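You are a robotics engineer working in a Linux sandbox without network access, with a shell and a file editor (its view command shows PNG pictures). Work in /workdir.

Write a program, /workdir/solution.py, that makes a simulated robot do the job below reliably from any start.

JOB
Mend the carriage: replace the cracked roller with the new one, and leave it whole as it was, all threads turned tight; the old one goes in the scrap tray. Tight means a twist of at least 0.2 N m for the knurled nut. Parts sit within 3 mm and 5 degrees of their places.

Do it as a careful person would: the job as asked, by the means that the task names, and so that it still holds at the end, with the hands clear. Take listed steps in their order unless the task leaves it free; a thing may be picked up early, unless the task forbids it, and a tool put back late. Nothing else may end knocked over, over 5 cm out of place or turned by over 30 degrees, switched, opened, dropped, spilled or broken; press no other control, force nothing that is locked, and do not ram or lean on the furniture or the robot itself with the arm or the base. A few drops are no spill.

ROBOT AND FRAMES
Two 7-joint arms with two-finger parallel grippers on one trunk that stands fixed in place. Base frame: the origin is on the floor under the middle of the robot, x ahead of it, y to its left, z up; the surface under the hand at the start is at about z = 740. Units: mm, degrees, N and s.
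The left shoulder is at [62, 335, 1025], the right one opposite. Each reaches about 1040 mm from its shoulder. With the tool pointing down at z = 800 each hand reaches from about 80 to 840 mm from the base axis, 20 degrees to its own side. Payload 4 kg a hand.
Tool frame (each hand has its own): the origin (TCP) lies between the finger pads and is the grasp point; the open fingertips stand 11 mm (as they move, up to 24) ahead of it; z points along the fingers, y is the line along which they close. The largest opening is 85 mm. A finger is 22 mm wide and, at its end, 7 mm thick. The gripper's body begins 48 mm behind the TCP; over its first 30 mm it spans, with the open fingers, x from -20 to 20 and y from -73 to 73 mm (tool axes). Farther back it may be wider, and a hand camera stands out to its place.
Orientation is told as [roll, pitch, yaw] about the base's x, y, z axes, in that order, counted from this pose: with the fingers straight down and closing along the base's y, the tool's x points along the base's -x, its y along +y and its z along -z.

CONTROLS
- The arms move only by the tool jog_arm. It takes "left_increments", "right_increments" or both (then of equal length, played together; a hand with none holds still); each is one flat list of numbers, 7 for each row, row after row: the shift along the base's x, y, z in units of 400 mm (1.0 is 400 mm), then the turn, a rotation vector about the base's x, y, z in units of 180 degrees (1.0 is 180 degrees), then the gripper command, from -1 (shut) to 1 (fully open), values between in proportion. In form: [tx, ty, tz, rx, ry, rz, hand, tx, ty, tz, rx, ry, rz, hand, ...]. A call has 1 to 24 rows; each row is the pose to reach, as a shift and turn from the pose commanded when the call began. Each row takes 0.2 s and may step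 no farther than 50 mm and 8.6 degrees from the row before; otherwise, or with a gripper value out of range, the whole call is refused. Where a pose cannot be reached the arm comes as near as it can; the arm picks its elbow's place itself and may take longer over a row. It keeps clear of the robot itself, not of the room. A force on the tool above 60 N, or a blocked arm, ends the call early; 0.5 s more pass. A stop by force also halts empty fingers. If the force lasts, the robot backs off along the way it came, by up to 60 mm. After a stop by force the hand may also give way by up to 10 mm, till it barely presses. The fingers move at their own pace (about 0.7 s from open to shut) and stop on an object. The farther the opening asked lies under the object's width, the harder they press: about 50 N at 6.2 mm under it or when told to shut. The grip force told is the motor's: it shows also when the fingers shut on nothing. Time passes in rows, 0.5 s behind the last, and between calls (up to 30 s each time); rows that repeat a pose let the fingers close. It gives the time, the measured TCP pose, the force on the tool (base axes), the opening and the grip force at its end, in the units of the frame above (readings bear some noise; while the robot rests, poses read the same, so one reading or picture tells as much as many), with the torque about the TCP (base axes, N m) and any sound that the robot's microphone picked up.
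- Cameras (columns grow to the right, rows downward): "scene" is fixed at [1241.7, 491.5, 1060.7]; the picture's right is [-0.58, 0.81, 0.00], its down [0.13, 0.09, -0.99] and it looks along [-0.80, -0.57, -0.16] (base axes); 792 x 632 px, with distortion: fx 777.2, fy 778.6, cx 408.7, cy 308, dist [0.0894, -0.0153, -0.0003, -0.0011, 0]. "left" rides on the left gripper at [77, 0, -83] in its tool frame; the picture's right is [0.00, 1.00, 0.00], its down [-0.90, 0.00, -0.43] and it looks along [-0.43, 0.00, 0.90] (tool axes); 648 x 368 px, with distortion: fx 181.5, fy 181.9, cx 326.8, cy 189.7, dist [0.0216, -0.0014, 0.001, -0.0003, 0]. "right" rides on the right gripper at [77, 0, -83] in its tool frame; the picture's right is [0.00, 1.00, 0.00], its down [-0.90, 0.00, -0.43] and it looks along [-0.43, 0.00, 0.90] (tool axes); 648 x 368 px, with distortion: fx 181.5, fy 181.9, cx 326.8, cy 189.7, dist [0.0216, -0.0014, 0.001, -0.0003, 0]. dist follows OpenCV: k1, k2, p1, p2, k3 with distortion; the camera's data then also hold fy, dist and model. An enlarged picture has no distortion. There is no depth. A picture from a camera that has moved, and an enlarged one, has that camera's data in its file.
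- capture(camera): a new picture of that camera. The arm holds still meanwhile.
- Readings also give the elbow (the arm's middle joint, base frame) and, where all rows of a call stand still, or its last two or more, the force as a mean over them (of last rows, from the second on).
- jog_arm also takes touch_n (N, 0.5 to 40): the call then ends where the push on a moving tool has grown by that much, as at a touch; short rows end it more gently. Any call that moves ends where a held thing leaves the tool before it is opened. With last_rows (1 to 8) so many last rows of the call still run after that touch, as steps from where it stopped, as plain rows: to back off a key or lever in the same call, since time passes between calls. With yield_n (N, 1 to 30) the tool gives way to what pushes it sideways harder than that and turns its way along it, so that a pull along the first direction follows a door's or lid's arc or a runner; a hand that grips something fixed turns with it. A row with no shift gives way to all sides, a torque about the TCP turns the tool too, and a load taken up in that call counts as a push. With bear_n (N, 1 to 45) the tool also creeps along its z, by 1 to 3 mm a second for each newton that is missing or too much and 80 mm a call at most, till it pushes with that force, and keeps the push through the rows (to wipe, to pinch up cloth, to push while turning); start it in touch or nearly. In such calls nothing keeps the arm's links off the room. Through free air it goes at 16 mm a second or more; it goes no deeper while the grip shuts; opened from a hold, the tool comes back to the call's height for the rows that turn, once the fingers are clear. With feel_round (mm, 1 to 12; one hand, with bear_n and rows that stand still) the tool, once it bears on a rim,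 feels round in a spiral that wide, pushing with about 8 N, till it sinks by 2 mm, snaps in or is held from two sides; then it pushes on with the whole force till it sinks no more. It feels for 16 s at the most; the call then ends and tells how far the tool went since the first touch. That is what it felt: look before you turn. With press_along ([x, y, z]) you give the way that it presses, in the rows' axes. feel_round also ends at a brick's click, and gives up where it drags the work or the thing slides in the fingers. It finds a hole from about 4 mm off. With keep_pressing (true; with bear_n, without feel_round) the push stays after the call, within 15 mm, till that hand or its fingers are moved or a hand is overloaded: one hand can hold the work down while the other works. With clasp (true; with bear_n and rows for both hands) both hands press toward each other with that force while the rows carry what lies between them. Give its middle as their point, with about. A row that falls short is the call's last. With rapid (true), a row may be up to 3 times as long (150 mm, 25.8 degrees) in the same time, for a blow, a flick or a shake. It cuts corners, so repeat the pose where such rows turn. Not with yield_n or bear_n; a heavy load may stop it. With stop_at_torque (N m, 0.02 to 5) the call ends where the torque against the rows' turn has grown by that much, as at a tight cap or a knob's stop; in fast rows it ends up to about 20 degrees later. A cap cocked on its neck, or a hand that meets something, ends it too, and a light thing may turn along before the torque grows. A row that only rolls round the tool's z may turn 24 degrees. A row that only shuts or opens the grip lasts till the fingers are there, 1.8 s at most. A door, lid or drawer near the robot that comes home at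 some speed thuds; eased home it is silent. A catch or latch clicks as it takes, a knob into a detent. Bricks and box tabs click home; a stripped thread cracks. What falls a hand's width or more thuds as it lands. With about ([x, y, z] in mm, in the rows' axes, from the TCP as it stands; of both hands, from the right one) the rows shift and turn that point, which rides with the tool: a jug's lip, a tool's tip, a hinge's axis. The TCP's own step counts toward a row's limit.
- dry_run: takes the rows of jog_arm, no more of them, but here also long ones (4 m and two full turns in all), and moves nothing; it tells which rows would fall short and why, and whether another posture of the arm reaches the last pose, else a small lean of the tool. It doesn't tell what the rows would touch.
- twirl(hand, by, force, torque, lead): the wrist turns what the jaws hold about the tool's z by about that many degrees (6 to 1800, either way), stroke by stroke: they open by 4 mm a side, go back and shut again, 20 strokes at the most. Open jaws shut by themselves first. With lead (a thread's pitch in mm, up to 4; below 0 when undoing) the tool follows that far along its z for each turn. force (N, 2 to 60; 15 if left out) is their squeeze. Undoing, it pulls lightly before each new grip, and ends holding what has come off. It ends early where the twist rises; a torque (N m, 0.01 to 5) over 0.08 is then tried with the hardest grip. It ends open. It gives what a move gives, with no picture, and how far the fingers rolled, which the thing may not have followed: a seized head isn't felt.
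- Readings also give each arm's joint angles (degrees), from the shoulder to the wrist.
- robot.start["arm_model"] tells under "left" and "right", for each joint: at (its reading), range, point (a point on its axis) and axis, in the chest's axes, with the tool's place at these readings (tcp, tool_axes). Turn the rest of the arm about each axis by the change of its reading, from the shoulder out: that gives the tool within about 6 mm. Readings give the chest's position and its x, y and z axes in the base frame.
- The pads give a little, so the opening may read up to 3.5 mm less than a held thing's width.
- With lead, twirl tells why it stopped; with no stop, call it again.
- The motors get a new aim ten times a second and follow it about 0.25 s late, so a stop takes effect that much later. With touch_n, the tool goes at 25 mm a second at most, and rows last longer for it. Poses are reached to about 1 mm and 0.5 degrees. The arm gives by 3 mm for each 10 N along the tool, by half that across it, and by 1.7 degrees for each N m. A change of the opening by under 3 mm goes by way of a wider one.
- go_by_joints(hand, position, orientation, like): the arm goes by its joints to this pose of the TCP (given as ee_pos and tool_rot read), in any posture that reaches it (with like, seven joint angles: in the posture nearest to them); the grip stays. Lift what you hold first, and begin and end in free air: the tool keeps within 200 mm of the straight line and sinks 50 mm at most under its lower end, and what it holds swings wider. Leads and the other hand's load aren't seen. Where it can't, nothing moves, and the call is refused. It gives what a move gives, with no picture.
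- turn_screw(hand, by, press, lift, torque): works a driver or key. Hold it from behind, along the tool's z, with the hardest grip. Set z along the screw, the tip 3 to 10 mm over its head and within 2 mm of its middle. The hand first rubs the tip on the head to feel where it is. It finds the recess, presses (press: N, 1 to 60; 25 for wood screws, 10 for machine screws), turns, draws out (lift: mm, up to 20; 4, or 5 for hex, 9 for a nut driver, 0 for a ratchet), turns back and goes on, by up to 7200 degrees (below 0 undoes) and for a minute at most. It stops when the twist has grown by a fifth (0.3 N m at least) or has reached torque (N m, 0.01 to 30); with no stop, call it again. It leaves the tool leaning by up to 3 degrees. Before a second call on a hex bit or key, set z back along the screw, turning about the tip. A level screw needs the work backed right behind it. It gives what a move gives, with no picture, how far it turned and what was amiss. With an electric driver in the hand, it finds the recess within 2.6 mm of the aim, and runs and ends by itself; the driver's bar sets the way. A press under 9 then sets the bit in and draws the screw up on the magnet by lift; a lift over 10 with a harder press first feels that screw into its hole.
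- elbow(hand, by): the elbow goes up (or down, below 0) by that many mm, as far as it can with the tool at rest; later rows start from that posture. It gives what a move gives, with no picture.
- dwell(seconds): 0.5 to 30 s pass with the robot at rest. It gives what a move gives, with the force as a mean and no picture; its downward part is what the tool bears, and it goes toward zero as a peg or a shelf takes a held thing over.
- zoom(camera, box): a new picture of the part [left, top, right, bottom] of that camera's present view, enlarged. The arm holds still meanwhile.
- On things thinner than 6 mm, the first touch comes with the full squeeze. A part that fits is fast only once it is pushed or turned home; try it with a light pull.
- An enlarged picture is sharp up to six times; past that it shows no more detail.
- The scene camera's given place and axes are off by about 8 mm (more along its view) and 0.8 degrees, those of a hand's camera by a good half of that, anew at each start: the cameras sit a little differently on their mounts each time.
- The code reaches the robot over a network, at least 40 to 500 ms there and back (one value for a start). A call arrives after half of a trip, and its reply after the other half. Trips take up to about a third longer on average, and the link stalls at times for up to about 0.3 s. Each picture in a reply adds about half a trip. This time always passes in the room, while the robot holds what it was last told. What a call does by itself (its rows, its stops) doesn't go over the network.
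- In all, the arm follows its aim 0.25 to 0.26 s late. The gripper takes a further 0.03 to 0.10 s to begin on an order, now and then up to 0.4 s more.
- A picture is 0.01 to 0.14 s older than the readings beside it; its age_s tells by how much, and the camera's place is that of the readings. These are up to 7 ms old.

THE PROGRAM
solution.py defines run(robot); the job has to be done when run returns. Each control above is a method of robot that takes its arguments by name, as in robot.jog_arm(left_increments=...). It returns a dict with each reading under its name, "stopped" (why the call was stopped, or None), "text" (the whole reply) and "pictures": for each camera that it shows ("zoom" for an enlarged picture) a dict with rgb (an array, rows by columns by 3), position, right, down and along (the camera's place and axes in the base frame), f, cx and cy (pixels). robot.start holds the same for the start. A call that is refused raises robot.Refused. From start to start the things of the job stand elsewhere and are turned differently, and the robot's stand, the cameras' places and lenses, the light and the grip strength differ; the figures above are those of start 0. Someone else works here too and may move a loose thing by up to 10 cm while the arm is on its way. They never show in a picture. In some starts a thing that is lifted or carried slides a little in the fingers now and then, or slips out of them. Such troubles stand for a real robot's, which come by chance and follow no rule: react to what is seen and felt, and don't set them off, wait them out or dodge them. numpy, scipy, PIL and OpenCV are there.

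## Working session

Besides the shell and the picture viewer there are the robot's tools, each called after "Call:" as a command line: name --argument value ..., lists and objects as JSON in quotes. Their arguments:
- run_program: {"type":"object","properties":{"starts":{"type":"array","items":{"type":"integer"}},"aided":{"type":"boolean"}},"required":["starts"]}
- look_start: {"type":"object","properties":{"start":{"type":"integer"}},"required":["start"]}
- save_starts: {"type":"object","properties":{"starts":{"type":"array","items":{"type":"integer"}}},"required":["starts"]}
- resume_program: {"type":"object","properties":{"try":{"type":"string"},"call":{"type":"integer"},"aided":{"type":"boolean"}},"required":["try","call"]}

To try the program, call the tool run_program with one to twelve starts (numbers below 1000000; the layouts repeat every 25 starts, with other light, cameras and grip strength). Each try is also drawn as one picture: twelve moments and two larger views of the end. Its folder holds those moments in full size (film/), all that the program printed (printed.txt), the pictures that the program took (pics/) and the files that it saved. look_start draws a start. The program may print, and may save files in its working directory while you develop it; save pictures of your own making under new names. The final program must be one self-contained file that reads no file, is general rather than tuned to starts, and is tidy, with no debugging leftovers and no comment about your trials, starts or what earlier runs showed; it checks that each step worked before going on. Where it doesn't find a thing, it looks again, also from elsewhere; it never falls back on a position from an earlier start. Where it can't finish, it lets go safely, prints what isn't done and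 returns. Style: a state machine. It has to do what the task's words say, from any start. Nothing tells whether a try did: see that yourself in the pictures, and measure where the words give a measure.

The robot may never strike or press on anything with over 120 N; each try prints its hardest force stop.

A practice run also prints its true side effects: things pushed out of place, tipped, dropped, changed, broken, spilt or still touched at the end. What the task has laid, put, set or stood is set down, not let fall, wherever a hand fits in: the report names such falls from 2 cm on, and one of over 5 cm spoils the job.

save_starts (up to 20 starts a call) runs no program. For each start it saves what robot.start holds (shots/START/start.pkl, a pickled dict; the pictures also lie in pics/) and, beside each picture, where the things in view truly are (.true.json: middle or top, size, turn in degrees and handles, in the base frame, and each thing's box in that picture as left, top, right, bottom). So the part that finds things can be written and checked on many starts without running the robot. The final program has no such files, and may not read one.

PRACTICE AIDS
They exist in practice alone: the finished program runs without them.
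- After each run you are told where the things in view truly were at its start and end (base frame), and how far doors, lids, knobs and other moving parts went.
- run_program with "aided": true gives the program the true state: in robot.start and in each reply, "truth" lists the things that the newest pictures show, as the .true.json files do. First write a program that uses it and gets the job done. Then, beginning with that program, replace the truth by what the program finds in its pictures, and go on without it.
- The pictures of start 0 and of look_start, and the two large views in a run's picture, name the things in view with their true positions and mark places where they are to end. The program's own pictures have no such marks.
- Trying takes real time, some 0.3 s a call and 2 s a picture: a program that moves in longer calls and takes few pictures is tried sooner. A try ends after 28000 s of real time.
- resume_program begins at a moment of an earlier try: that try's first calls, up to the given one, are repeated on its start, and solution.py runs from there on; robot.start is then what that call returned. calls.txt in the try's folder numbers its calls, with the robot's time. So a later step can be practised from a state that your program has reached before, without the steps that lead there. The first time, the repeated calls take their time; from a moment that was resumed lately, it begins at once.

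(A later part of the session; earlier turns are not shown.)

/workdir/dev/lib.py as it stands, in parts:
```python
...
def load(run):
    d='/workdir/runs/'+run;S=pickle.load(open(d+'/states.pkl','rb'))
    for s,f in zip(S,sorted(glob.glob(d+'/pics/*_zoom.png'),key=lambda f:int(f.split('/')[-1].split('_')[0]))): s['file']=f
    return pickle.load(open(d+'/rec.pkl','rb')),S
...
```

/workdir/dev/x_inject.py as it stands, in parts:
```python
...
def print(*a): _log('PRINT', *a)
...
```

Call:
run_program --starts '[50,51,52,53,54,55,56,57,58,59,60,61]' --aided true

```text
start 50: the program ran to its end; ended at 1213 s after 576 calls; force stops 0; side effects: none; picture: runs/017_start50/film.png
truly, at the start (base frame, mm): roller middle [822.0, -137.0, 747.0], turned -26.0 degrees; brass collar middle [668.0, -80.0, 789.0], turned -180.0 degrees; roller middle [572.0, -80.0, 775.0], turned -180.0 degrees; brass collar middle [572.0, -80.0, 789.0], turned -180.0 degrees; roller middle [668.0, -134.0, 775.0], turned -180.0 degrees; brass collar middle [668.0, -134.0, 789.0], turned -180.0 degrees; roller middle [572.0, -134.0, 775.0], turned -180.0 degrees; brass collar middle [572.0, -134.0, 789.0], turned -180.0 degrees; carriage cover middle [620.0, -107.0, 804.0], turned -180.0 degrees; belt clamp middle [620.0, -107.0, 817.0], turned -180.0 degrees; knurled nut middle [647.0, -107.0, 830.0], turned -180.0 degrees; thread cap middle [647.0, -107.0, 852.0], turned -180.0 degrees; knurled nut middle [593.0, -107.0, 830.0], turned -180.0 degrees; thread cap middle [593.0, -107.0, 852.0], turned -180.0 degrees; cracked roller middle [668.0, -80.0, 775.0], turned -180.0 degrees; scrap tray top [432.0, 37.0, 744.0], turned -86.0 degrees
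truly, at the end (base frame, mm): roller middle [668.0, -79.0, 775.0], turned -126.0 degrees; brass collar middle [668.0, -79.0, 789.0], turned -160.0 degrees; roller middle [572.0, -80.0, 775.0], turned -180.0 degrees; brass collar middle [572.0, -80.0, 789.0], turned -180.0 degrees; roller middle [668.0, -134.0, 775.0], turned -180.0 degrees; brass collar middle [668.0, -134.0, 789.0], turned -180.0 degrees; roller middle [572.0, -134.0, 775.0], turned -180.0 degrees; brass collar middle [572.0, -134.0, 789.0], turned -180.0 degrees; carriage cover middle [621.0, -107.0, 804.0], turned -180.0 degrees; belt clamp middle [621.0, -107.0, 817.0], turned -180.0 degrees; knurled nut middle [647.0, -107.0, 830.0], turned -102.0 degrees; thread cap middle [647.0, -107.0, 852.0], turned 172.0 degrees; knurled nut middle [593.0, -107.0, 830.0], turned 48.0 degrees; thread cap middle [593.0, -107.0, 852.0], turned -180.0 degrees; cracked roller middle [433.0, 37.0, 751.0], turned 135.0 degrees; scrap tray top [432.0, 37.0, 744.0], turned -86.0 degrees
scrap: the cracked roller is not where it was
The carriage is mended; the cracked roller is in the scrap tray.

start 51: the program ran to its end; ended at 1232 s after 574 calls; force stops 0; side effects: none; picture: runs/017_start51/film.png
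truly, at the start (base frame, mm): roller middle [846.0, -64.0, 747.0], turned 114.0 degrees; brass collar middle [718.0, -80.0, 789.0], turned -180.0 degrees; roller middle [622.0, -80.0, 775.0], turned -180.0 degrees; brass collar middle [622.0, -80.0, 789.0], turned -180.0 degrees; roller middle [718.0, -134.0, 775.0], turned -180.0 degrees; brass collar middle [718.0, -134.0, 789.0], turned -180.0 degrees; roller middle [622.0, -134.0, 775.0], turned -180.0 degrees; brass collar middle [622.0, -134.0, 789.0], turned -180.0 degrees; carriage cover middle [670.0, -107.0, 804.0], turned -180.0 degrees; belt clamp middle [670.0, -107.0, 817.0], turned -180.0 degrees; knurled nut middle [697.0, -107.0, 830.0], turned -180.0 degrees; thread cap middle [697.0, -107.0, 852.0], turned -180.0 degrees; knurled nut middle [643.0, -107.0, 830.0], turned -180.0 degrees; thread cap middle [643.0, -107.0, 852.0], turned -180.0 degrees; cracked roller middle [718.0, -80.0, 775.0], turned -180.0 degrees; scrap tray top [480.0, 4.0, 744.0], turned 164.0 degrees
truly, at the end (base frame, mm): roller middle [718.0, -80.0, 775.0], turned -76.0 degrees; brass collar middle [718.0, -80.0, 789.0], turned 180.0 degrees; roller middle [622.0, -80.0, 775.0], turned -180.0 degrees; brass collar middle [622.0, -80.0, 789.0], turned -180.0 degrees; roller middle [718.0, -134.0, 775.0], turned -180.0 degrees; brass collar middle [718.0, -134.0, 789.0], turned -180.0 degrees; roller middle [622.0, -134.0, 775.0], turned -180.0 degrees; brass collar middle [622.0, -134.0, 789.0], turned -180.0 degrees; carriage cover middle [671.0, -107.0, 804.0], turned 180.0 degrees; belt clamp middle [671.0, -107.0, 817.0], turned 180.0 degrees; knurled nut middle [697.0, -107.0, 830.0], turned 39.0 degrees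; thread cap middle [697.0, -107.0, 852.0], turned -170.0 degrees; knurled nut middle [643.0, -107.0, 830.0], turned 8.0 degrees; thread cap middle [643.0, -107.0, 852.0], turned 180.0 degrees; cracked roller middle [481.0, 5.0, 751.0], turned -157.0 degrees; scrap tray top [480.0, 4.0, 744.0], turned 164.0 degrees
grasp: the knurled nut is not where it was
The carriage is mended; the cracked roller is in the scrap tray.

start 52: the program ran to its end; ended at 1169 s after 560 calls; force stops 0; side effects: none; picture: runs/017_start52/film.png
truly, at the start (base frame, mm): roller middle [759.0, 66.0, 747.0], turned -43.0 degrees; brass collar middle [668.0, -30.0, 789.0], turned 180.0 degrees; roller middle [572.0, -30.0, 775.0], turned -180.0 degrees; brass collar middle [572.0, -30.0, 789.0], turned 180.0 degrees; roller middle [668.0, -84.0, 775.0], turned -180.0 degrees; brass collar middle [668.0, -84.0, 789.0], turned 180.0 degrees; roller middle [572.0, -84.0, 775.0], turned -180.0 degrees; brass collar middle [572.0, -84.0, 789.0], turned 180.0 degrees; carriage cover middle [620.0, -57.0, 804.0], turned -180.0 degrees; belt clamp middle [620.0, -57.0, 817.0], turned -180.0 degrees; knurled nut middle [647.0, -57.0, 830.0], turned -180.0 degrees; thread cap middle [647.0, -57.0, 852.0], turned -180.0 degrees; knurled nut middle [593.0, -57.0, 830.0], turned 180.0 degrees; thread cap middle [593.0, -57.0, 852.0], turned -180.0 degrees; cracked roller middle [668.0, -30.0, 775.0], turned -180.0 degrees; scrap tray top [441.0, 35.0, 744.0], turned -177.0 degrees
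truly, at the end (base frame, mm): roller middle [668.0, -30.0, 775.0], turned -43.0 degrees; brass collar middle [668.0, -30.0, 789.0], turned 101.0 degrees; roller middle [572.0, -30.0, 775.0], turned -180.0 degrees; brass collar middle [572.0, -30.0, 789.0], turned 180.0 degrees; roller middle [668.0, -84.0, 775.0], turned -180.0 degrees; brass collar middle [668.0, -84.0, 789.0], turned 180.0 degrees; roller middle [572.0, -84.0, 775.0], turned -180.0 degrees; brass collar middle [572.0, -84.0, 789.0], turned 180.0 degrees; carriage cover middle [620.0, -57.0, 804.0], turned 180.0 degrees; belt clamp middle [621.0, -57.0, 817.0], turned 180.0 degrees; knurled nut middle [647.0, -57.0, 830.0], turned 44.0 degrees; thread cap middle [647.0, -57.0, 852.0], turned -180.0 degrees; knurled nut middle [593.0, -57.0, 830.0], turned 16.0 degrees; thread cap middle [593.0, -57.0, 852.0], turned -180.0 degrees; cracked roller middle [441.0, 36.0, 751.0], turned -147.0 degrees; scrap tray top [441.0, 35.0, 744.0], turned -177.0 degrees
grasp: the brass collar is not where it was
The carriage is mended; the cracked roller is in the scrap tray.

start 53: the program ran to its end; ended at 1154 s after 530 calls; force stops 0; side effects: none; picture: runs/017_start53/film.png
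truly, at the start (base frame, mm): roller middle [600.0, 83.0, 747.0], turned 38.0 degrees; brass collar middle [718.0, -80.0, 789.0], turned -180.0 degrees; roller middle [622.0, -80.0, 775.0], turned -180.0 degrees; brass collar middle [622.0, -80.0, 789.0], turned -180.0 degrees; roller middle [718.0, -134.0, 775.0], turned -180.0 degrees; brass collar middle [718.0, -134.0, 789.0], turned -180.0 degrees; roller middle [622.0, -134.0, 775.0], turned -180.0 degrees; brass collar middle [622.0, -134.0, 789.0], turned -180.0 degrees; carriage cover middle [670.0, -107.0, 804.0], turned -180.0 degrees; belt clamp middle [670.0, -107.0, 817.0], turned -180.0 degrees; knurled nut middle [697.0, -107.0, 830.0], turned -180.0 degrees; thread cap middle [697.0, -107.0, 852.0], turned -180.0 degrees; knurled nut middle [643.0, -107.0, 830.0], turned -180.0 degrees; thread cap middle [643.0, -107.0, 852.0], turned -180.0 degrees; cracked roller middle [718.0, -80.0, 775.0], turned -180.0 degrees; scrap tray top [386.0, 11.0, 744.0], turned -155.0 degrees
truly, at the end (base frame, mm): roller middle [718.0, -80.0, 775.0], turned 7.0 degrees; brass collar middle [718.0, -80.0, 789.0], turned 171.0 degrees; roller middle [622.0, -80.0, 775.0], turned -180.0 degrees; brass collar middle [622.0, -80.0, 789.0], turned -180.0 degrees; roller middle [718.0, -134.0, 775.0], turned -180.0 degrees; brass collar middle [718.0, -134.0, 789.0], turned -180.0 degrees; roller middle [622.0, -134.0, 775.0], turned -180.0 degrees; brass collar middle [622.0, -134.0, 789.0], turned -180.0 degrees; carriage cover middle [670.0, -107.0, 804.0], turned 179.0 degrees; belt clamp middle [670.0, -107.0, 817.0], turned 179.0 degrees; knurled nut middle [697.0, -107.0, 830.0], turned 43.0 degrees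; thread cap middle [697.0, -107.0, 852.0], turned 171.0 degrees; knurled nut middle [643.0, -107.0, 830.0], turned 98.0 degrees; thread cap middle [643.0, -107.0, 852.0], turned -160.0 degrees; cracked roller middle [385.0, 12.0, 751.0], turned -115.0 degrees; scrap tray top [386.0, 11.0, 744.0], turned -155.0 degrees
grasp: the thread cap is not where it was
The carriage is mended; the cracked roller is in the scrap tray.

start 54: the program ran to its end; ended at 1056 s after 516 calls; force stops 0; side effects: none; picture: runs/017_start54/film.png
truly, at the start (base frame, mm): roller middle [697.0, -228.0, 747.0], turned -79.0 degrees; brass collar middle [668.0, -80.0, 789.0], turned -180.0 degrees; roller middle [572.0, -80.0, 775.0], turned -180.0 degrees; brass collar middle [572.0, -80.0, 789.0], turned -180.0 degrees; roller middle [668.0, -134.0, 775.0], turned -180.0 degrees; brass collar middle [668.0, -134.0, 789.0], turned -180.0 degrees; roller middle [572.0, -134.0, 775.0], turned -180.0 degrees; brass collar middle [572.0, -134.0, 789.0], turned -180.0 degrees; carriage cover middle [620.0, -107.0, 804.0], turned -180.0 degrees; belt clamp middle [620.0, -107.0, 817.0], turned -180.0 degrees; knurled nut middle [647.0, -107.0, 830.0], turned -180.0 degrees; thread cap middle [647.0, -107.0, 852.0], turned -180.0 degrees; knurled nut middle [593.0, -107.0, 830.0], turned -180.0 degrees; thread cap middle [593.0, -107.0, 852.0], turned -180.0 degrees; cracked roller middle [668.0, -80.0, 775.0], turned -180.0 degrees; scrap tray top [447.0, -190.0, 744.0], turned -154.0 degrees
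truly, at the end (base frame, mm): roller middle [668.0, -79.0, 775.0], turned -149.0 degrees; brass collar middle [668.0, -79.0, 789.0], turned 180.0 degrees; roller middle [572.0, -80.0, 775.0], turned -180.0 degrees; brass collar middle [572.0, -80.0, 789.0], turned -180.0 degrees; roller middle [668.0, -134.0, 775.0], turned -180.0 degrees; brass collar middle [668.0, -134.0, 789.0], turned -180.0 degrees; roller middle [572.0, -134.0, 775.0], turned -180.0 degrees; brass collar middle [572.0, -134.0, 789.0], turned -180.0 degrees; carriage cover middle [620.0, -107.0, 804.0], turned -180.0 degrees; belt clamp middle [620.0, -107.0, 817.0], turned -180.0 degrees; knurled nut middle [647.0, -107.0, 830.0], turned 45.0 degrees; thread cap middle [647.0, -107.0, 852.0], turned -179.0 degrees; knurled nut middle [593.0, -107.0, 830.0], turned 17.0 degrees; thread cap middle [593.0, -107.0, 852.0], turned 171.0 degrees; cracked roller middle [446.0, -190.0, 751.0], turned -124.0 degrees; scrap tray top [447.0, -190.0, 744.0], turned -154.0 degrees
The carriage is mended; the cracked roller is in the scrap tray.

start 55: the program ran to its end; ended at 1018 s after 503 calls; force stops 0; side effects: none; picture: runs/017_start55/film.png
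truly, at the start (base frame, mm): roller middle [620.0, 89.0, 747.0], turned -63.0 degrees; brass collar middle [668.0, -30.0, 789.0], turned 180.0 degrees; roller middle [572.0, -30.0, 775.0], turned -180.0 degrees; brass collar middle [572.0, -30.0, 789.0], turned 180.0 degrees; roller middle [668.0, -84.0, 775.0], turned -180.0 degrees; brass collar middle [668.0, -84.0, 789.0], turned 180.0 degrees; roller middle [572.0, -84.0, 775.0], turned -180.0 degrees; carriage cover middle [620.0, -57.0, 804.0], turned -180.0 degrees; belt clamp middle [620.0, -57.0, 817.0], turned -180.0 degrees; knurled nut middle [647.0, -57.0, 830.0], turned -180.0 degrees; thread cap middle [647.0, -57.0, 852.0], turned -180.0 degrees; knurled nut middle [593.0, -57.0, 830.0], turned 180.0 degrees; thread cap middle [593.0, -57.0, 852.0], turned -180.0 degrees; cracked roller middle [668.0, -30.0, 775.0], turned -180.0 degrees; scrap tray top [406.0, -47.0, 744.0], turned 166.0 degrees; leaflet middle [557.0, -294.0, 873.0], turned 166.0 degrees
truly, at the end (base frame, mm): roller middle [668.0, -30.0, 775.0], turned -93.0 degrees; brass collar middle [668.0, -30.0, 789.0], turned 169.0 degrees; roller middle [572.0, -30.0, 775.0], turned 180.0 degrees; brass collar middle [572.0, -30.0, 789.0], turned 180.0 degrees; roller middle [668.0, -84.0, 775.0], turned -180.0 degrees; brass collar middle [668.0, -84.0, 789.0], turned 180.0 degrees; roller middle [572.0, -84.0, 775.0], turned -180.0 degrees; brass collar middle [572.0, -84.0, 789.0], turned 180.0 degrees; carriage cover middle [620.0, -58.0, 804.0], turned 180.0 degrees; belt clamp middle [620.0, -57.0, 817.0], turned 179.0 degrees; knurled nut middle [647.0, -57.0, 830.0], turned 46.0 degrees; thread cap middle [647.0,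 -57.0, 852.0], turned -179.0 degrees; knurled nut middle [593.0, -57.0, 830.0], turned 43.0 degrees; thread cap middle [593.0, -57.0, 852.0], turned 170.0 degrees; cracked roller middle [406.0, -47.0, 751.0], turned -155.0 degrees; scrap tray top [406.0, -47.0, 744.0], turned 166.0 degrees
The carriage is mended; the cracked roller is in the scrap tray.

start 56: the program ran to its end; ended at 44 s after 40 calls; force stops 0; side effects: none; picture: runs/017_start56/film.png
truly, at the start (base frame, mm): roller middle [787.0, 0.0, 747.0], turned -80.0 degrees; brass collar middle [718.0, -130.0, 789.0], turned -180.0 degrees; roller middle [622.0, -130.0, 775.0], turned -180.0 degrees; brass collar middle [622.0, -130.0, 789.0], turned -180.0 degrees; roller middle [718.0, -184.0, 775.0], turned -180.0 degrees; brass collar middle [718.0, -184.0, 789.0], turned -180.0 degrees; roller middle [622.0, -184.0, 775.0], turned -180.0 degrees; brass collar middle [622.0, -184.0, 789.0], turned -180.0 degrees; carriage cover middle [670.0, -157.0, 804.0], turned -180.0 degrees; belt clamp middle [670.0, -157.0, 817.0], turned -180.0 degrees; knurled nut middle [697.0, -157.0, 830.0], turned -180.0 degrees; thread cap middle [697.0, -157.0, 852.0], turned -180.0 degrees; knurled nut middle [643.0, -157.0, 830.0], turned -180.0 degrees; thread cap middle [643.0, -157.0, 852.0], turned -180.0 degrees; cracked roller middle [718.0, -130.0, 775.0], turned -180.0 degrees; scrap tray top [377.0, -158.0, 744.0], turned 170.0 degrees
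truly, at the end (base frame, mm): roller middle [787.0, 0.0, 747.0], turned -80.0 degrees; brass collar middle [718.0, -130.0, 789.0], turned -180.0 degrees; roller middle [622.0, -130.0, 775.0], turned -180.0 degrees; brass collar middle [622.0, -130.0, 789.0], turned -180.0 degrees; roller middle [718.0, -184.0, 775.0], turned -180.0 degrees; brass collar middle [718.0, -184.0, 789.0], turned -180.0 degrees; roller middle [622.0, -184.0, 775.0], turned -180.0 degrees; carriage cover middle [670.0, -157.0, 804.0], turned -180.0 degrees; belt clamp middle [670.0, -157.0, 817.0], turned -180.0 degrees; knurled nut middle [697.0, -157.0, 830.0], turned -180.0 degrees; thread cap middle [697.0, -157.0, 852.0], turned -180.0 degrees; knurled nut middle [643.0, -157.0, 830.0], turned -180.0 degrees; thread cap middle [643.0, -157.0, 852.0], turned -180.0 degrees; cracked roller middle [718.0, -130.0, 775.0], turned -180.0 degrees; scrap tray top [377.0, -158.0, 744.0], turned 170.0 degrees; scrap tray middle [377.0, -158.0, 755.0], turned 170.0 degrees
survey: a pose was out of reach
survey: a pose was out of reach
survey: a pose was out of reach
survey: a pose was out of reach
survey: a pose was out of reach
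survey: a pose was out of reach
survey: a pose was out of reach
survey: a pose was out of reach
survey: a pose was out of reach
survey: a pose was out of reach
survey: a pose was out of reach
survey: a pose was out of reach
survey: a pose was out of reach
Not done: the carriage was not made out, and nothing was touched.

start 57: the program ran to its end; ended at 1300 s after 653 calls; force stops 0; side effects: none; picture: runs/017_start57/film.png
truly, at the start (base frame, mm): roller middle [486.0, 18.0, 747.0], turned 72.0 degrees; brass collar middle [668.0, -130.0, 789.0], turned -180.0 degrees; roller middle [572.0, -130.0, 775.0], turned -180.0 degrees; brass collar middle [572.0, -130.0, 789.0], turned -180.0 degrees; roller middle [668.0, -184.0, 775.0], turned -180.0 degrees; brass collar middle [668.0, -184.0, 789.0], turned -180.0 degrees; roller middle [572.0, -184.0, 775.0], turned -180.0 degrees; brass collar middle [572.0, -184.0, 789.0], turned -180.0 degrees; carriage cover middle [620.0, -157.0, 804.0], turned -180.0 degrees; belt clamp middle [620.0, -157.0, 817.0], turned -180.0 degrees; knurled nut middle [647.0, -157.0, 830.0], turned -180.0 degrees; thread cap middle [647.0, -157.0, 852.0], turned -180.0 degrees; knurled nut middle [593.0, -157.0, 830.0], turned -180.0 degrees; thread cap middle [593.0, -157.0, 852.0], turned -180.0 degrees; cracked roller middle [668.0, -130.0, 775.0], turned -180.0 degrees; scrap tray top [306.0, -176.0, 744.0], turned 145.0 degrees
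truly, at the end (base frame, mm): roller middle [668.0, -130.0, 775.0], turned 81.0 degrees; brass collar middle [668.0, -130.0, 789.0], turned 150.0 degrees; roller middle [572.0, -130.0, 775.0], turned -180.0 degrees; brass collar middle [572.0, -130.0, 789.0], turned -180.0 degrees; roller middle [668.0, -184.0, 775.0], turned -180.0 degrees; brass collar middle [668.0, -184.0, 789.0], turned -180.0 degrees; roller middle [572.0, -184.0, 775.0], turned -180.0 degrees; brass collar middle [572.0, -184.0, 789.0], turned -180.0 degrees; carriage cover middle [621.0, -157.0, 804.0], turned 180.0 degrees; belt clamp middle [619.0, -157.0, 817.0], turned 180.0 degrees; knurled nut middle [647.0, -157.0, 830.0], turned 17.0 degrees; thread cap middle [647.0, -157.0, 852.0], turned -180.0 degrees; knurled nut middle [593.0, -157.0, 830.0], turned 75.0 degrees; thread cap middle [593.0, -157.0, 852.0], turned -161.0 degrees; cracked roller middle [306.0, -176.0, 751.0], turned 107.0 degrees; scrap tray top [306.0, -176.0, 744.0], turned 145.0 degrees
park: stopped in row 7 (right hand): the held thing left the tool; the commanded pose is now the measured one
scrap: stopped in row 1 (right hand): the held thing left the tool; the commanded pose is now the measured one
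grasp: the fingers did not close on the thread cap
The carriage is mended; the cracked roller is in the scrap tray.

start 58: the program ran to its end; ended at 1348 s after 690 calls; force stops 0; side effects: none; picture: runs/017_start58/film.png
truly, at the start (base frame, mm): roller middle [656.0, -126.0, 747.0], turned 43.0 degrees; brass collar middle [668.0, -30.0, 789.0], turned -180.0 degrees; roller middle [572.0, -30.0, 775.0], turned -180.0 degrees; brass collar middle [572.0, -30.0, 789.0], turned -180.0 degrees; roller middle [668.0, -84.0, 775.0], turned -180.0 degrees; brass collar middle [668.0, -84.0, 789.0], turned -180.0 degrees; roller middle [572.0, -84.0, 775.0], turned -180.0 degrees; brass collar middle [572.0, -84.0, 789.0], turned -180.0 degrees; carriage cover middle [620.0, -57.0, 804.0], turned -180.0 degrees; belt clamp middle [620.0, -57.0, 817.0], turned -180.0 degrees; knurled nut middle [647.0, -57.0, 830.0], turned -180.0 degrees; thread cap middle [647.0, -57.0, 852.0], turned -180.0 degrees; knurled nut middle [593.0, -57.0, 830.0], turned -180.0 degrees; thread cap middle [593.0, -57.0, 852.0], turned -180.0 degrees; cracked roller middle [668.0, -30.0, 775.0], turned -180.0 degrees; scrap tray top [277.0, -108.0, 744.0], turned -178.0 degrees
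truly, at the end (base frame, mm): roller middle [668.0, -30.0, 775.0], turned -157.0 degrees; brass collar middle [668.0, -29.0, 789.0], turned 170.0 degrees; roller middle [572.0, -30.0, 775.0], turned -180.0 degrees; brass collar middle [572.0, -30.0, 789.0], turned -180.0 degrees; roller middle [668.0, -84.0, 775.0], turned -180.0 degrees; brass collar middle [668.0, -84.0, 789.0], turned -180.0 degrees; roller middle [572.0, -84.0, 775.0], turned -180.0 degrees; brass collar middle [572.0, -84.0, 789.0], turned -180.0 degrees; carriage cover middle [620.0, -56.0, 804.0], turned 180.0 degrees; belt clamp middle [620.0, -56.0, 817.0], turned 180.0 degrees; knurled nut middle [647.0, -57.0, 830.0], turned 42.0 degrees; thread cap middle [647.0, -57.0, 852.0], turned 173.0 degrees; knurled nut middle [593.0, -57.0, 830.0], turned 32.0 degrees; thread cap middle [593.0, -57.0, 852.0], turned -180.0 degrees; cracked roller middle [278.0, -105.0, 751.0], turned 77.0 degrees; scrap tray top [277.0, -107.0, 744.0], turned -178.0 degrees
lift: stopped in row 7 (right hand): the held thing left the tool; the commanded pose is now the measured one
scrap: stopped in row 15 (right hand): the held thing left the tool; the commanded pose is now the measured on
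The carriage is mended; the cracked roller is in the scrap tray.

start 59: the program ran to its end; ended at 2117 s after 1066 calls; force stops 0; side effects: none; picture: runs/017_start59/film.png
truly, at the start (base frame, mm): roller middle [906.0, 62.0, 747.0], turned 30.0 degrees; brass collar middle [718.0, -80.0, 789.0], turned -180.0 degrees; roller middle [622.0, -80.0, 775.0], turned -180.0 degrees; brass collar middle [622.0, -80.0, 789.0], turned -180.0 degrees; roller middle [718.0, -134.0, 775.0], turned -180.0 degrees; brass collar middle [718.0, -134.0, 789.0], turned -180.0 degrees; roller middle [622.0, -134.0, 775.0], turned -180.0 degrees; brass collar middle [622.0, -134.0, 789.0], turned -180.0 degrees; carriage cover middle [670.0, -107.0, 804.0], turned -180.0 degrees; belt clamp middle [670.0, -107.0, 817.0], turned -180.0 degrees; knurled nut middle [697.0, -107.0, 830.0], turned -180.0 degrees; thread cap middle [697.0, -107.0, 852.0], turned -180.0 degrees; knurled nut middle [643.0, -107.0, 830.0], turned -180.0 degrees; thread cap middle [643.0, -107.0, 852.0], turned -180.0 degrees; cracked roller middle [718.0, -80.0, 775.0], turned -180.0 degrees; scrap tray top [421.0, -155.0, 744.0], turned 172.0 degrees
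truly, at the end (base frame, mm): roller middle [906.0, 62.0, 747.0], turned 30.0 degrees; brass collar middle [718.0, -80.0, 789.0], turned -180.0 degrees; roller middle [622.0, -80.0, 775.0], turned -180.0 degrees; brass collar middle [622.0, -80.0, 789.0], turned -180.0 degrees; roller middle [718.0, -134.0, 775.0], turned -180.0 degrees; brass collar middle [718.0, -134.0, 789.0], turned -180.0 degrees; roller middle [622.0, -134.0, 775.0], turned -180.0 degrees; carriage cover middle [670.0, -107.0, 804.0], turned -180.0 degrees; belt clamp middle [670.0, -107.0, 817.0], turned -180.0 degrees; knurled nut middle [697.0, -107.0, 830.0], turned -180.0 degrees; thread cap middle [697.0, -107.0, 852.0], turned -180.0 degrees; knurled nut middle [643.0, -107.0, 830.0], turned -180.0 degrees; thread cap middle [643.0, -107.0, 852.0], turned -180.0 degrees; cracked roller middle [718.0, -80.0, 775.0], turned -180.0 degrees; scrap tray top [421.0, -155.0, 744.0], turned 172.0 degrees; tennis ball middle [920.0, -214.0, 777.0], turned -177.0 degrees
inventory: the new roller is not in view
inventory: the new roller is not in view
inventory: the new roller is not in view
inventory: the new roller is not in view
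inventory: the new roller is not in view
inventory: the new roller is not in view
inventory: the new roller is not in view
inventory: the new roller is not in view
inventory: the new roller is not in view
inventory: the new roller is not in view
inventory: the new roller is not in view
inventory: the new roller is not in view
inventory: the new roller is not in view
Not done: the thread cap is in the carriage, to be put in the carriage.
Not done: the thread cap is in the carriage, to be put in the carriage.
Not done: the knurled nut is in the carriage, to be put in the carriage.
Not done: the knurled nut is in the carriage, to be put in the carriage.
Not done: the belt clamp is in the carriage, to be put in the carriage.
Not done: the cover is in the carriage, to be put in the carriage.
Not done: the brass collar is in the carriage, to be put in the carriage.
Not done: the cracked roller is in the carriage, to be put in the scrap tray.
Not done: the new roller is not found, to be put in the carriage.

start 60: the program ran to its end; ended at 1157 s after 518 calls; force stops 0; side effects: none; picture: runs/017_start60/film.png
truly, at the start (base frame, mm): roller middle [552.0, -173.0, 747.0], turned -80.0 degrees; brass collar middle [668.0, -80.0, 789.0], turned -180.0 degrees; roller middle [572.0, -80.0, 775.0], turned -180.0 degrees; brass collar middle [572.0, -80.0, 789.0], turned -180.0 degrees; roller middle [668.0, -134.0, 775.0], turned -180.0 degrees; roller middle [572.0, -134.0, 775.0], turned -180.0 degrees; brass collar middle [572.0, -134.0, 789.0], turned -180.0 degrees; carriage cover middle [620.0, -107.0, 804.0], turned -180.0 degrees; belt clamp middle [620.0, -107.0, 817.0], turned -180.0 degrees; knurled nut middle [647.0, -107.0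, 830.0], turned -180.0 degrees; thread cap middle [647.0, -107.0, 852.0], turned -180.0 degrees; knurled nut middle [593.0, -107.0, 830.0], turned -180.0 degrees; thread cap middle [593.0, -107.0, 852.0], turned -180.0 degrees; cracked roller middle [668.0, -80.0, 775.0], turned -180.0 degrees; scrap tray top [427.0, -150.0, 744.0], turned -158.0 degrees; leaflet middle [557.0, -383.0, 873.0], turned 174.0 degrees
truly, at the end (base frame, mm): roller middle [668.0, -79.0, 775.0], turned -120.0 degrees; brass collar middle [668.0, -79.0, 789.0], turned 60.0 degrees; roller middle [572.0, -80.0, 775.0], turned -180.0 degrees; brass collar middle [572.0, -80.0, 789.0], turned -180.0 degrees; roller middle [668.0, -134.0, 775.0], turned -180.0 degrees; roller middle [572.0, -134.0, 775.0], turned -180.0 degrees; brass collar middle [572.0, -134.0, 789.0], turned -180.0 degrees; carriage cover middle [620.0, -107.0, 804.0], turned 180.0 degrees; belt clamp middle [621.0, -107.0, 817.0], turned 180.0 degrees; knurled nut middle [647.0, -107.0, 830.0], turned 45.0 degrees; thread cap middle [647.0, -107.0, 852.0], turned 180.0 degrees; knurled nut middle [593.0, -107.0, 830.0], turned 17.0 degrees; thread cap middle [593.0, -107.0, 852.0], turned -180.0 degrees; cracked roller middle [427.0, -149.0, 751.0], turned -119.0 degrees; scrap tray top [428.0, -150.0, 744.0], turned -158.0 degrees; scrap tray middle [428.0, -150.0, 755.0], turned -158.0 degrees
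The carriage is mended; the cracked roller is in the scrap tray.

start 61: the program ran to its end; ended at 1228 s after 556 calls; force stops 0; side effects: none; picture: runs/017_start61/film.png
truly, at the start (base frame, mm): roller middle [845.0, -100.0, 747.0], turned 158.0 degrees; brass collar middle [668.0, -80.0, 789.0], turned -180.0 degrees; roller middle [572.0, -80.0, 775.0], turned -180.0 degrees; brass collar middle [572.0, -80.0, 789.0], turned -180.0 degrees; roller middle [668.0, -134.0, 775.0], turned -180.0 degrees; brass collar middle [668.0, -134.0, 789.0], turned -180.0 degrees; roller middle [572.0, -134.0, 775.0], turned -180.0 degrees; carriage cover middle [620.0, -107.0, 804.0], turned -180.0 degrees; belt clamp middle [620.0, -107.0, 817.0], turned -180.0 degrees; knurled nut middle [647.0, -107.0, 830.0], turned -180.0 degrees; thread cap middle [647.0, -107.0, 852.0], turned -180.0 degrees; knurled nut middle [593.0, -107.0, 830.0], turned -180.0 degrees; thread cap middle [593.0, -107.0, 852.0], turned -180.0 degrees; cracked roller middle [668.0, -80.0, 775.0], turned -180.0 degrees; scrap tray top [405.0, -11.0, 744.0], turned -159.0 degrees; leaflet middle [538.0, -299.0, 873.0], turned 177.0 degrees
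truly, at the end (base frame, mm): roller middle [668.0, -80.0, 775.0], turned -32.0 degrees; brass collar middle [668.0, -80.0, 789.0], turned 160.0 degrees; roller middle [572.0, -80.0, 775.0], turned -180.0 degrees; brass collar middle [572.0, -80.0, 789.0], turned -180.0 degrees; roller middle [668.0, -134.0, 775.0], turned -180.0 degrees; brass collar middle [668.0, -134.0, 789.0], turned -180.0 degrees; roller middle [572.0, -134.0, 775.0], turned -180.0 degrees; brass collar middle [572.0, -134.0, 789.0], turned -180.0 degrees; carriage cover middle [620.0, -106.0, 804.0], turned 180.0 degrees; belt clamp middle [620.0, -106.0, 817.0], turned 180.0 degrees; knurled nut middle [647.0, -107.0, 830.0], turned 46.0 degrees; thread cap middle [647.0, -107.0, 852.0], turned -180.0 degrees; knurled nut middle [593.0, -107.0, 830.0], turned 89.0 degrees; thread cap middle [593.0, -107.0, 852.0], turned -180.0 degrees; cracked roller middle [405.0, -12.0, 751.0], turned -121.0 degrees; scrap tray top [405.0, -11.0, 744.0], turned -159.0 degrees
park: stopped in row 1 (right hand): the held thing left the tool; the commanded pose is now the measured one
The carriage is mended; the cracked roller is in the scrap tray.
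```

```bash
cd /workdir; head -24 runs/017_start56/log.txt | cut -c1-420; echo; grep -E "ANY|PRINT" runs/017_start59/log.txt | head -24 | cut -c1-220
```

```text
STATE survey
  #1 jog_a  t 5.9 [ 431.7 -330.3 1075.1] [ 0.  -0.1  0. ] F [-0.5  0.8  0.5] w 85.4 0.1  
  #2 jog_a  t 7.2 [ 432.1 -330.5 1050.1] [0. 0. 0.] F [ 0.2  0.  -0.2] w 85.4 0.1  
  #3 jog_a  t 10.7 [ 430.7  -37.6 1051. ] [  0.1   0.1 -88. ] F [ 0.2  0.  -0.6] w 85.4 0.1  ['right hand out of reach, approached as far as the arm can: row 13 (row 13: joint 1 at its end (1 is at the shoulder); short by 5.0']
PRINT survey: a pose was out of reach
STATE recover
STATE survey
  #4 jog_a  t 11.6 [ 430.6  -38.  1050.6] [  0.    0.  -87.9] F [-0.6  0.   0.7] w 85.4 0.0  
  #5 jog_a  t 12.5 [ 430.6  -37.8 1050. ] [  0.   -0.1 -87.9] F [ 0.1  0.  -0.2] w 85.4 0.1  
  #6 jog_a  t 13.4 [ 431.4  -37.4 1049.8] [  0.4   0.3 -88.4] F [ 0.5 -0.4 -0.6] w 85.4 0.0  ['right hand out of reach, approached as far as the arm can: row 1 (row 1: joint 1 at its end (1 is at the shoulder); short by 7.0 m']
PRINT survey: a pose was out of reach
STATE recover
STATE survey
  #7 jog_a  t 14.2 [ 431.4  -37.3 1049.9] [  0.4   0.3 -88.4] F [ 0.6 -0.7 -0.2] w 85.4 0.0  
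  #8 jog_a  t 15.1 [ 431.4  -37.3 1049.9] [  0.4   0.3 -88.4] F [-0.2  0.1  0.2] w 85.4 0.1  
  #9 jog_a  t 16.0 [ 431.9  -36.5 1050.9] [  0.4   0.3 -88.4] F [ 0.6 -0.5  0.6] w 85.4 0.1  ['right hand out of reach, approached as far as the arm can: row 1 (row 1: joint 1 at its end (1 is at the shoulder); short by 7.0 m']
PRINT survey: a pose was out of reach
STATE recover
STATE survey
  #10 jog_a  t 16.9 [ 431.9  -36.5 1050.7] [  0.4   0.3 -88.4] F [-0.1 -0.7  0. ] w 85.4 0.1  
  #11 jog_a  t 17.8 [ 432.   -36.6 1049.9] [  0.4   0.3 -88.4] F [-0.2  0.  -0.9] w 85.4 0.0  
  #12 jog_a  t 18.7 [ 432.3  -35.8 1050.4] [  0.    0.6 -88.9] F [ 0.7 -0.2  0.7] w 85.4 0.0  ['right hand out of reach, approached as far as the arm can: row 1 (row 1: joint 1 at its end (1 is at the shoulder); short by 7.0 m']
PRINT survey: a pose was out of reach
STATE recover

    ANY4 scrap tray [ 421.  -155.6  758.8] yaw 170.7 lean 1.4 moved [ 1.  -3.6  3.8] q 0.89 col 0.95 err [-0.  -0.6 14.8] 172.0 None
    ANY3 new roller [906.1  56.2 748.1] yaw -0.0 lean 0.5 moved [-1.9  0.2  1.1] q 0.43 col 1.00 err [ 0.1 -5.8  1.1] 30.0 0
    ANY4 new roller [ 882.9 -174.6  735.5] yaw 14.4 lean 69.7 moved [ 10.9   5.4 -11.5] q 0.16 col 0.93 err [164.9 -40.6 -39.5] -180.0 0
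    ANY3 new roller [1066.5 -259.4  753.2] yaw 90.1 lean 68.1 moved [10.5  4.6  6.2] q 0.17 col 0.97 err [ 160.5 -321.4    6.2] 30.0 0
    ANY4 new roller [ 522.3 -356.   758.8] yaw 2.8 lean 99.4 moved [-5.7  8.  11.8] q 0.42 col 0.82 err [ -99.7 -222.   -16.2] -180.0 0
    ANY3 new roller [1054.3 -203.2  745.4] yaw 68.2 lean 76.6 moved [  6.3 -11.2  -1.6] q 0.18 col 1.00 err [ 148.3 -265.2   -1.6] 30.0 0
PRINT inventory: the new roller is not in view
    ANY4 new roller [ 615.2 -347.7  741.9] yaw 3.6 lean 104.1 moved [11.2 -3.7 -5.1] q 0.40 col 0.95 err [  -6.8 -213.7  -33.1] -180.0 0
    ANY4 new roller [ 527.6 -358.   755.6] yaw 175.7 lean 79.7 moved [-4.4 -2.   8.6] q 0.41 col 0.84 err [ -94.4 -224.   -19.4] -180.0 0
    ANY3 new roller [900.2  56.7 754.9] yaw -0.0 lean 3.5 moved [-7.8  0.7  7.9] q 0.55 col 1.00 err [-5.8 -5.3  7.9] 30.0 0
    ANY4 new roller [ 626.2 -353.9  758.4] yaw 11.4 lean 70.2 moved [10.2  6.1 11.4] q 0.39 col 0.86 err [   4.2 -219.9  -16.6] -180.0 0
    ANY4 new roller [ 877.4 -195.5  757.4] yaw 88.7 lean 93.2 moved [  5.4 -11.5  10.4] q 0.29 col 0.88 err [159.4 -61.5 -17.6] -180.0 0
PRINT inventory: the new roller is not in view
    ANY4 new roller [ 618.6 -340.4  758.7] yaw 177.6 lean 80.6 moved [14.6  3.6 11.7] q 0.35 col 0.98 err [  -3.4 -206.4  -16.3] -180.0 0
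    ANY4 new roller [ 527.1 -345.9  747.6] yaw 12.8 lean 102.3 moved [-4.9 10.1  0.6] q 0.40 col 0.92 err [ -94.9 -211.9  -27.4] -180.0 0
    ANY3 new roller [899.2  56.  756. ] yaw -0.1 lean 4.8 moved [-8.8  0.   9. ] q 0.51 col 1.00 err [-6.8 -6.   9. ] 30.0 0
    ANY4 new roller [ 877.1 -195.9  757.6] yaw 88.8 lean 92.8 moved [  5.1 -11.9  10.6] q 0.29 col 0.88 err [159.1 -61.9 -17.4] -180.0 0
    ANY4 new roller [ 625.2 -352.8  758.4] yaw 7.5 lean 69.9 moved [ 9.2  7.2 11.4] q 0.38 col 0.87 err [   3.2 -218.8  -16.6] -180.0 0
PRINT inventory: the new roller is not in view
    ANY4 new roller [ 614.4 -347.3  743.9] yaw 2.3 lean 102.0 moved [10.4 -3.3 -3.1] q 0.41 col 0.96 err [  -7.6 -213.3  -31.1] -180.0 0
    ANY4 new roller [ 527.6 -345.5  747.6] yaw 13.2 lean 103.2 moved [-4.4 10.5  0.6] q 0.38 col 0.93 err [ -94.4 -211.5  -27.4] -180.0 0
    ANY3 new roller [898.8  56.  756.2] yaw -0.1 lean 4.2 moved [-9.2 -0.   9.2] q 0.52 col 1.00 err [-7.2 -6.   9.2] 30.0 0
    ANY4 new roller [ 607.4 -370.7  740.2] yaw 177.5 lean 80.7 moved [ -4.6 -10.7  -6.8] q 0.34 col 0.95 err [ -14.6 -236.7  -34.8] -180.0 0
    ANY4 new roller [ 877.2 -195.9  756.7] yaw 89.0 lean 92.7 moved [  5.2 -11.9   9.7] q 0.29 col 0.89 err [159.2 -61.9 -18.3] -180.0 0
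```

```bash
cd /workdir && grep -l -E "leant|blocked" runs/017_*/log.txt; grep -c "elbow" runs/017_*/log.txt; cat dev/screw.py; python3 - <<'EOF'
import pickle
R=pickle.load(open('runs/017_start56/rec.pkl','rb'))
for i in range(0,9): print(i,R[i][0],R[i][2].get('right_joint angles'),R[i][2].get('right_elbow'),R[i][2].get('left_ee_pos'))
print(R[4][2]['text'][-900:])
EOF
```

```text
runs/017_start50/log.txt:1
runs/017_start51/log.txt:3
runs/017_start52/log.txt:1
runs/017_start53/log.txt:1
runs/017_start54/log.txt:1
runs/017_start55/log.txt:0
runs/017_start56/log.txt:0
runs/017_start57/log.txt:5
runs/017_start58/log.txt:3
runs/017_start59/log.txt:15
runs/017_start60/log.txt:1
runs/017_start61/log.txt:2
import sys,pickle,numpy as np
np.set_printoptions(suppress=True,linewidth=200,precision=2)
d=sys.argv[1];a,b=int(sys.argv[2]),int(sys.argv[3]);full=len(sys.argv)>4
R=pickle.load(open(f'/workdir/runs/{d}/rec.pkl','rb'))
for i in range(a,min(b,len(R))):
    n,k,r=R[i]
    if 'right_ee_pos' not in r: continue
    if not full and not(n=='twirl' or 'stop_at_torque' in k or 'touch_n' in k): continue
    p=np.array(r['right_ee_pos']);T=[t for t in r.get('truth',[]) if t['name']=='knurled nut']
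    t=min(T,key=lambda t:np.linalg.norm(t['centre']-p)) if T else {}
    print(i,n[:3],k.get('stop_at_torque',''),p,r['right_tool_rot'][2],'F',r['right_wrist_force'],'Tz',r['right_ft_torque'][2],'w',r['right_gripper_width'],r['right_grasp_force'],'nut',t.get('centre'),t.get('yaw'),t.get('tilt'),(r['stopped'] or '')[:60],[l[:150] for l in r['text'].split('\n') if l.startswith('heard') or 'rolled' in l] or '')
0 start [120.0, -34.7, 82.9, 93.4, 34.5, 91.2, 142.1] [186.5, -530.1, 1373.5] [366.9, 83.4, 1142.9]
1 jog_arm [120.0, -34.8, 82.8, 93.4, 34.5, 91.2, 142.1] [186.5, -530.1, 1373.5] [404.0, 420.6, 1119.6]
2 jog_arm [120.4, -36.2, 84.1, 97.1, 36.0, 87.7, 140.6] [192.4, -533.9, 1368.6] [404.2, 419.9, 1119.8]
3 jog_arm [175.5, -45.1, 93.7, 78.7, 45.2, 95.3, 17.2] [353.8, -341.2, 1326.2] [404.2, 419.9, 1119.8]
4 jog_arm [175.5, -45.0, 93.8, 78.7, 45.2, 95.3, 17.3] [353.8, -341.2, 1326.2] [404.2, 419.9, 1119.7]
5 jog_arm [175.5, -45.1, 93.9, 78.8, 45.2, 95.2, 17.3] [354.5, -342.2, 1327.8] [404.2, 419.9, 1119.7]
6 jog_arm [175.3, -44.9, 93.8, 79.1, 45.3, 94.7, 16.7] [352.1, -341.7, 1327.2] [404.2, 419.9, 1119.7]
7 jog_arm [175.2, -44.9, 93.8, 79.2, 45.3, 94.7, 16.7] [352.3, -344.4, 1327.8] [404.2, 419.9, 1119.7]
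8 jog_arm [175.2, -44.9, 93.8, 79.2, 45.3, 94.7, 16.7] [352.1, -341.0, 1324.5] [404.2, 419.9, 1119.7]
clock: 11.6
left_ee_pos: [404.2, 419.9, 1119.7]
left_tool_rot: [0.0, 0.0, 0.0]
left_wrist_force: [0.1, 0.0, -0.7]
left_mean force: [-0.14, 0.44, 0.09]
left_ft_torque: [-0.01, -0.02, 0.0]
left_gripper_width: 85.1
left_grasp_force: 0.0
left_joint angles: [-70.8, 18.2, -76.2, 85.4, 17.6, 90.1, 175.3]
left_elbow: [89.9, 447.5, 1424.7]
right_ee_pos: [430.6, -38.0, 1050.6]
right_tool_rot: [0.0, 0.0, -87.9]
right_wrist_force: [-0.6, 0.0, 0.7]
right_mean force: [-0.16, 0.14, -0.28]
right_ft_torque: [0.02, 0.01, 0.02]
right_gripper_width: 85.4
right_grasp_force: 0.0
right_joint angles: [175.5, -45.0, 93.8, 78.7, 45.2, 95.3, 17.3]
right_elbow: [353.8, -341.2, 1326.2]
left joints allow a turn about the tool's z of: [40.0, -360.0]
chest position: [0.1, 0.0, 1024.8]
chest axes: [[1.0, 0.0, 0.0], [0.0, 1.0, 0.0], [0.0, 0.0, 1.0]]
```

Call:
save_starts --starts '[75,76,77,78,79,80,81,82,83,84,85,86,100,101,102,103,104,105,106,107]'

```text
shots/75: start.pkl, pics/000_scene.true.json, pics/000_right.true.json, pics/000_left.true.json
shots/76: start.pkl, pics/000_scene.true.json, pics/000_right.true.json, pics/000_left.true.json
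shots/77: start.pkl, pics/000_scene.true.json, pics/000_right.true.json, pics/000_left.true.json
shots/78: start.pkl, pics/000_scene.true.json, pics/000_right.true.json, pics/000_left.true.json
shots/79: start.pkl, pics/000_scene.true.json, pics/000_right.true.json, pics/000_left.true.json
shots/80: start.pkl, pics/000_scene.true.json, pics/000_right.true.json, pics/000_left.true.json
shots/81: start.pkl, pics/000_scene.true.json, pics/000_right.true.json, pics/000_left.true.json
shots/82: start.pkl, pics/000_scene.true.json, pics/000_right.true.json, pics/000_left.true.json
shots/83: start.pkl, pics/000_scene.true.json, pics/000_right.true.json, pics/000_left.true.json
shots/84: start.pkl, pics/000_scene.true.json, pics/000_right.true.json, pics/000_left.true.json
shots/85: start.pkl, pics/000_scene.true.json, pics/000_right.true.json, pics/000_left.true.json
shots/86: start.pkl, pics/000_scene.true.json, pics/000_right.true.json, pics/000_left.true.json
shots/100: start.pkl, pics/000_scene.true.json, pics/000_right.true.json, pics/000_left.true.json
shots/101: start.pkl, pics/000_scene.true.json, pics/000_right.true.json, pics/000_left.true.json
shots/102: start.pkl, pics/000_scene.true.json, pics/000_right.true.json, pics/000_left.true.json
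shots/103: start.pkl, pics/000_scene.true.json, pics/000_right.true.json, pics/000_left.true.json
shots/104: start.pkl, pics/000_scene.true.json, pics/000_right.true.json, pics/000_left.true.json
shots/105: start.pkl, pics/000_scene.true.json, pics/000_right.true.json, pics/000_left.true.json
shots/106: start.pkl, pics/000_scene.true.json, pics/000_right.true.json, pics/000_left.true.json
shots/107: start.pkl, pics/000_scene.true.json, pics/000_right.true.json, pics/000_left.true.json
```

Call:
save_starts --starts '[108,109,110,111,125,126,127,128,129,130,131,132,133,134,135,136,150,151,152,153]'

```text
shots/108: start.pkl, pics/000_scene.true.json, pics/000_right.true.json, pics/000_left.true.json
shots/109: start.pkl, pics/000_scene.true.json, pics/000_right.true.json, pics/000_left.true.json
shots/110: start.pkl, pics/000_scene.true.json, pics/000_right.true.json, pics/000_left.true.json
shots/111: start.pkl, pics/000_scene.true.json, pics/000_right.true.json, pics/000_left.true.json
shots/125: start.pkl, pics/000_scene.true.json, pics/000_right.true.json, pics/000_left.true.json
shots/126: start.pkl, pics/000_scene.true.json, pics/000_right.true.json, pics/000_left.true.json
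shots/127: start.pkl, pics/000_scene.true.json, pics/000_right.true.json, pics/000_left.true.json
shots/128: start.pkl, pics/000_scene.true.json, pics/000_right.true.json, pics/000_left.true.json
shots/129: start.pkl, pics/000_scene.true.json, pics/000_right.true.json, pics/000_left.true.json
shots/130: start.pkl, pics/000_scene.true.json, pics/000_right.true.json, pics/000_left.true.json
shots/131: start.pkl, pics/000_scene.true.json, pics/000_right.true.json, pics/000_left.true.json
shots/132: start.pkl, pics/000_scene.true.json, pics/000_right.true.json, pics/000_left.true.json
shots/133: start.pkl, pics/000_scene.true.json, pics/000_right.true.json, pics/000_left.true.json
shots/134: start.pkl, pics/000_scene.true.json, pics/000_right.true.json, pics/000_left.true.json
shots/135: start.pkl, pics/000_scene.true.json, pics/000_right.true.json, pics/000_left.true.json
shots/136: start.pkl, pics/000_scene.true.json, pics/000_right.true.json, pics/000_left.true.json
shots/150: start.pkl, pics/000_scene.true.json, pics/000_right.true.json, pics/000_left.true.json
shots/151: start.pkl, pics/000_scene.true.json, pics/000_right.true.json, pics/000_left.true.json
shots/152: start.pkl, pics/000_scene.true.json, pics/000_right.true.json, pics/000_left.true.json
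shots/153: start.pkl, pics/000_scene.true.json, pics/000_right.true.json, pics/000_left.true.json
```

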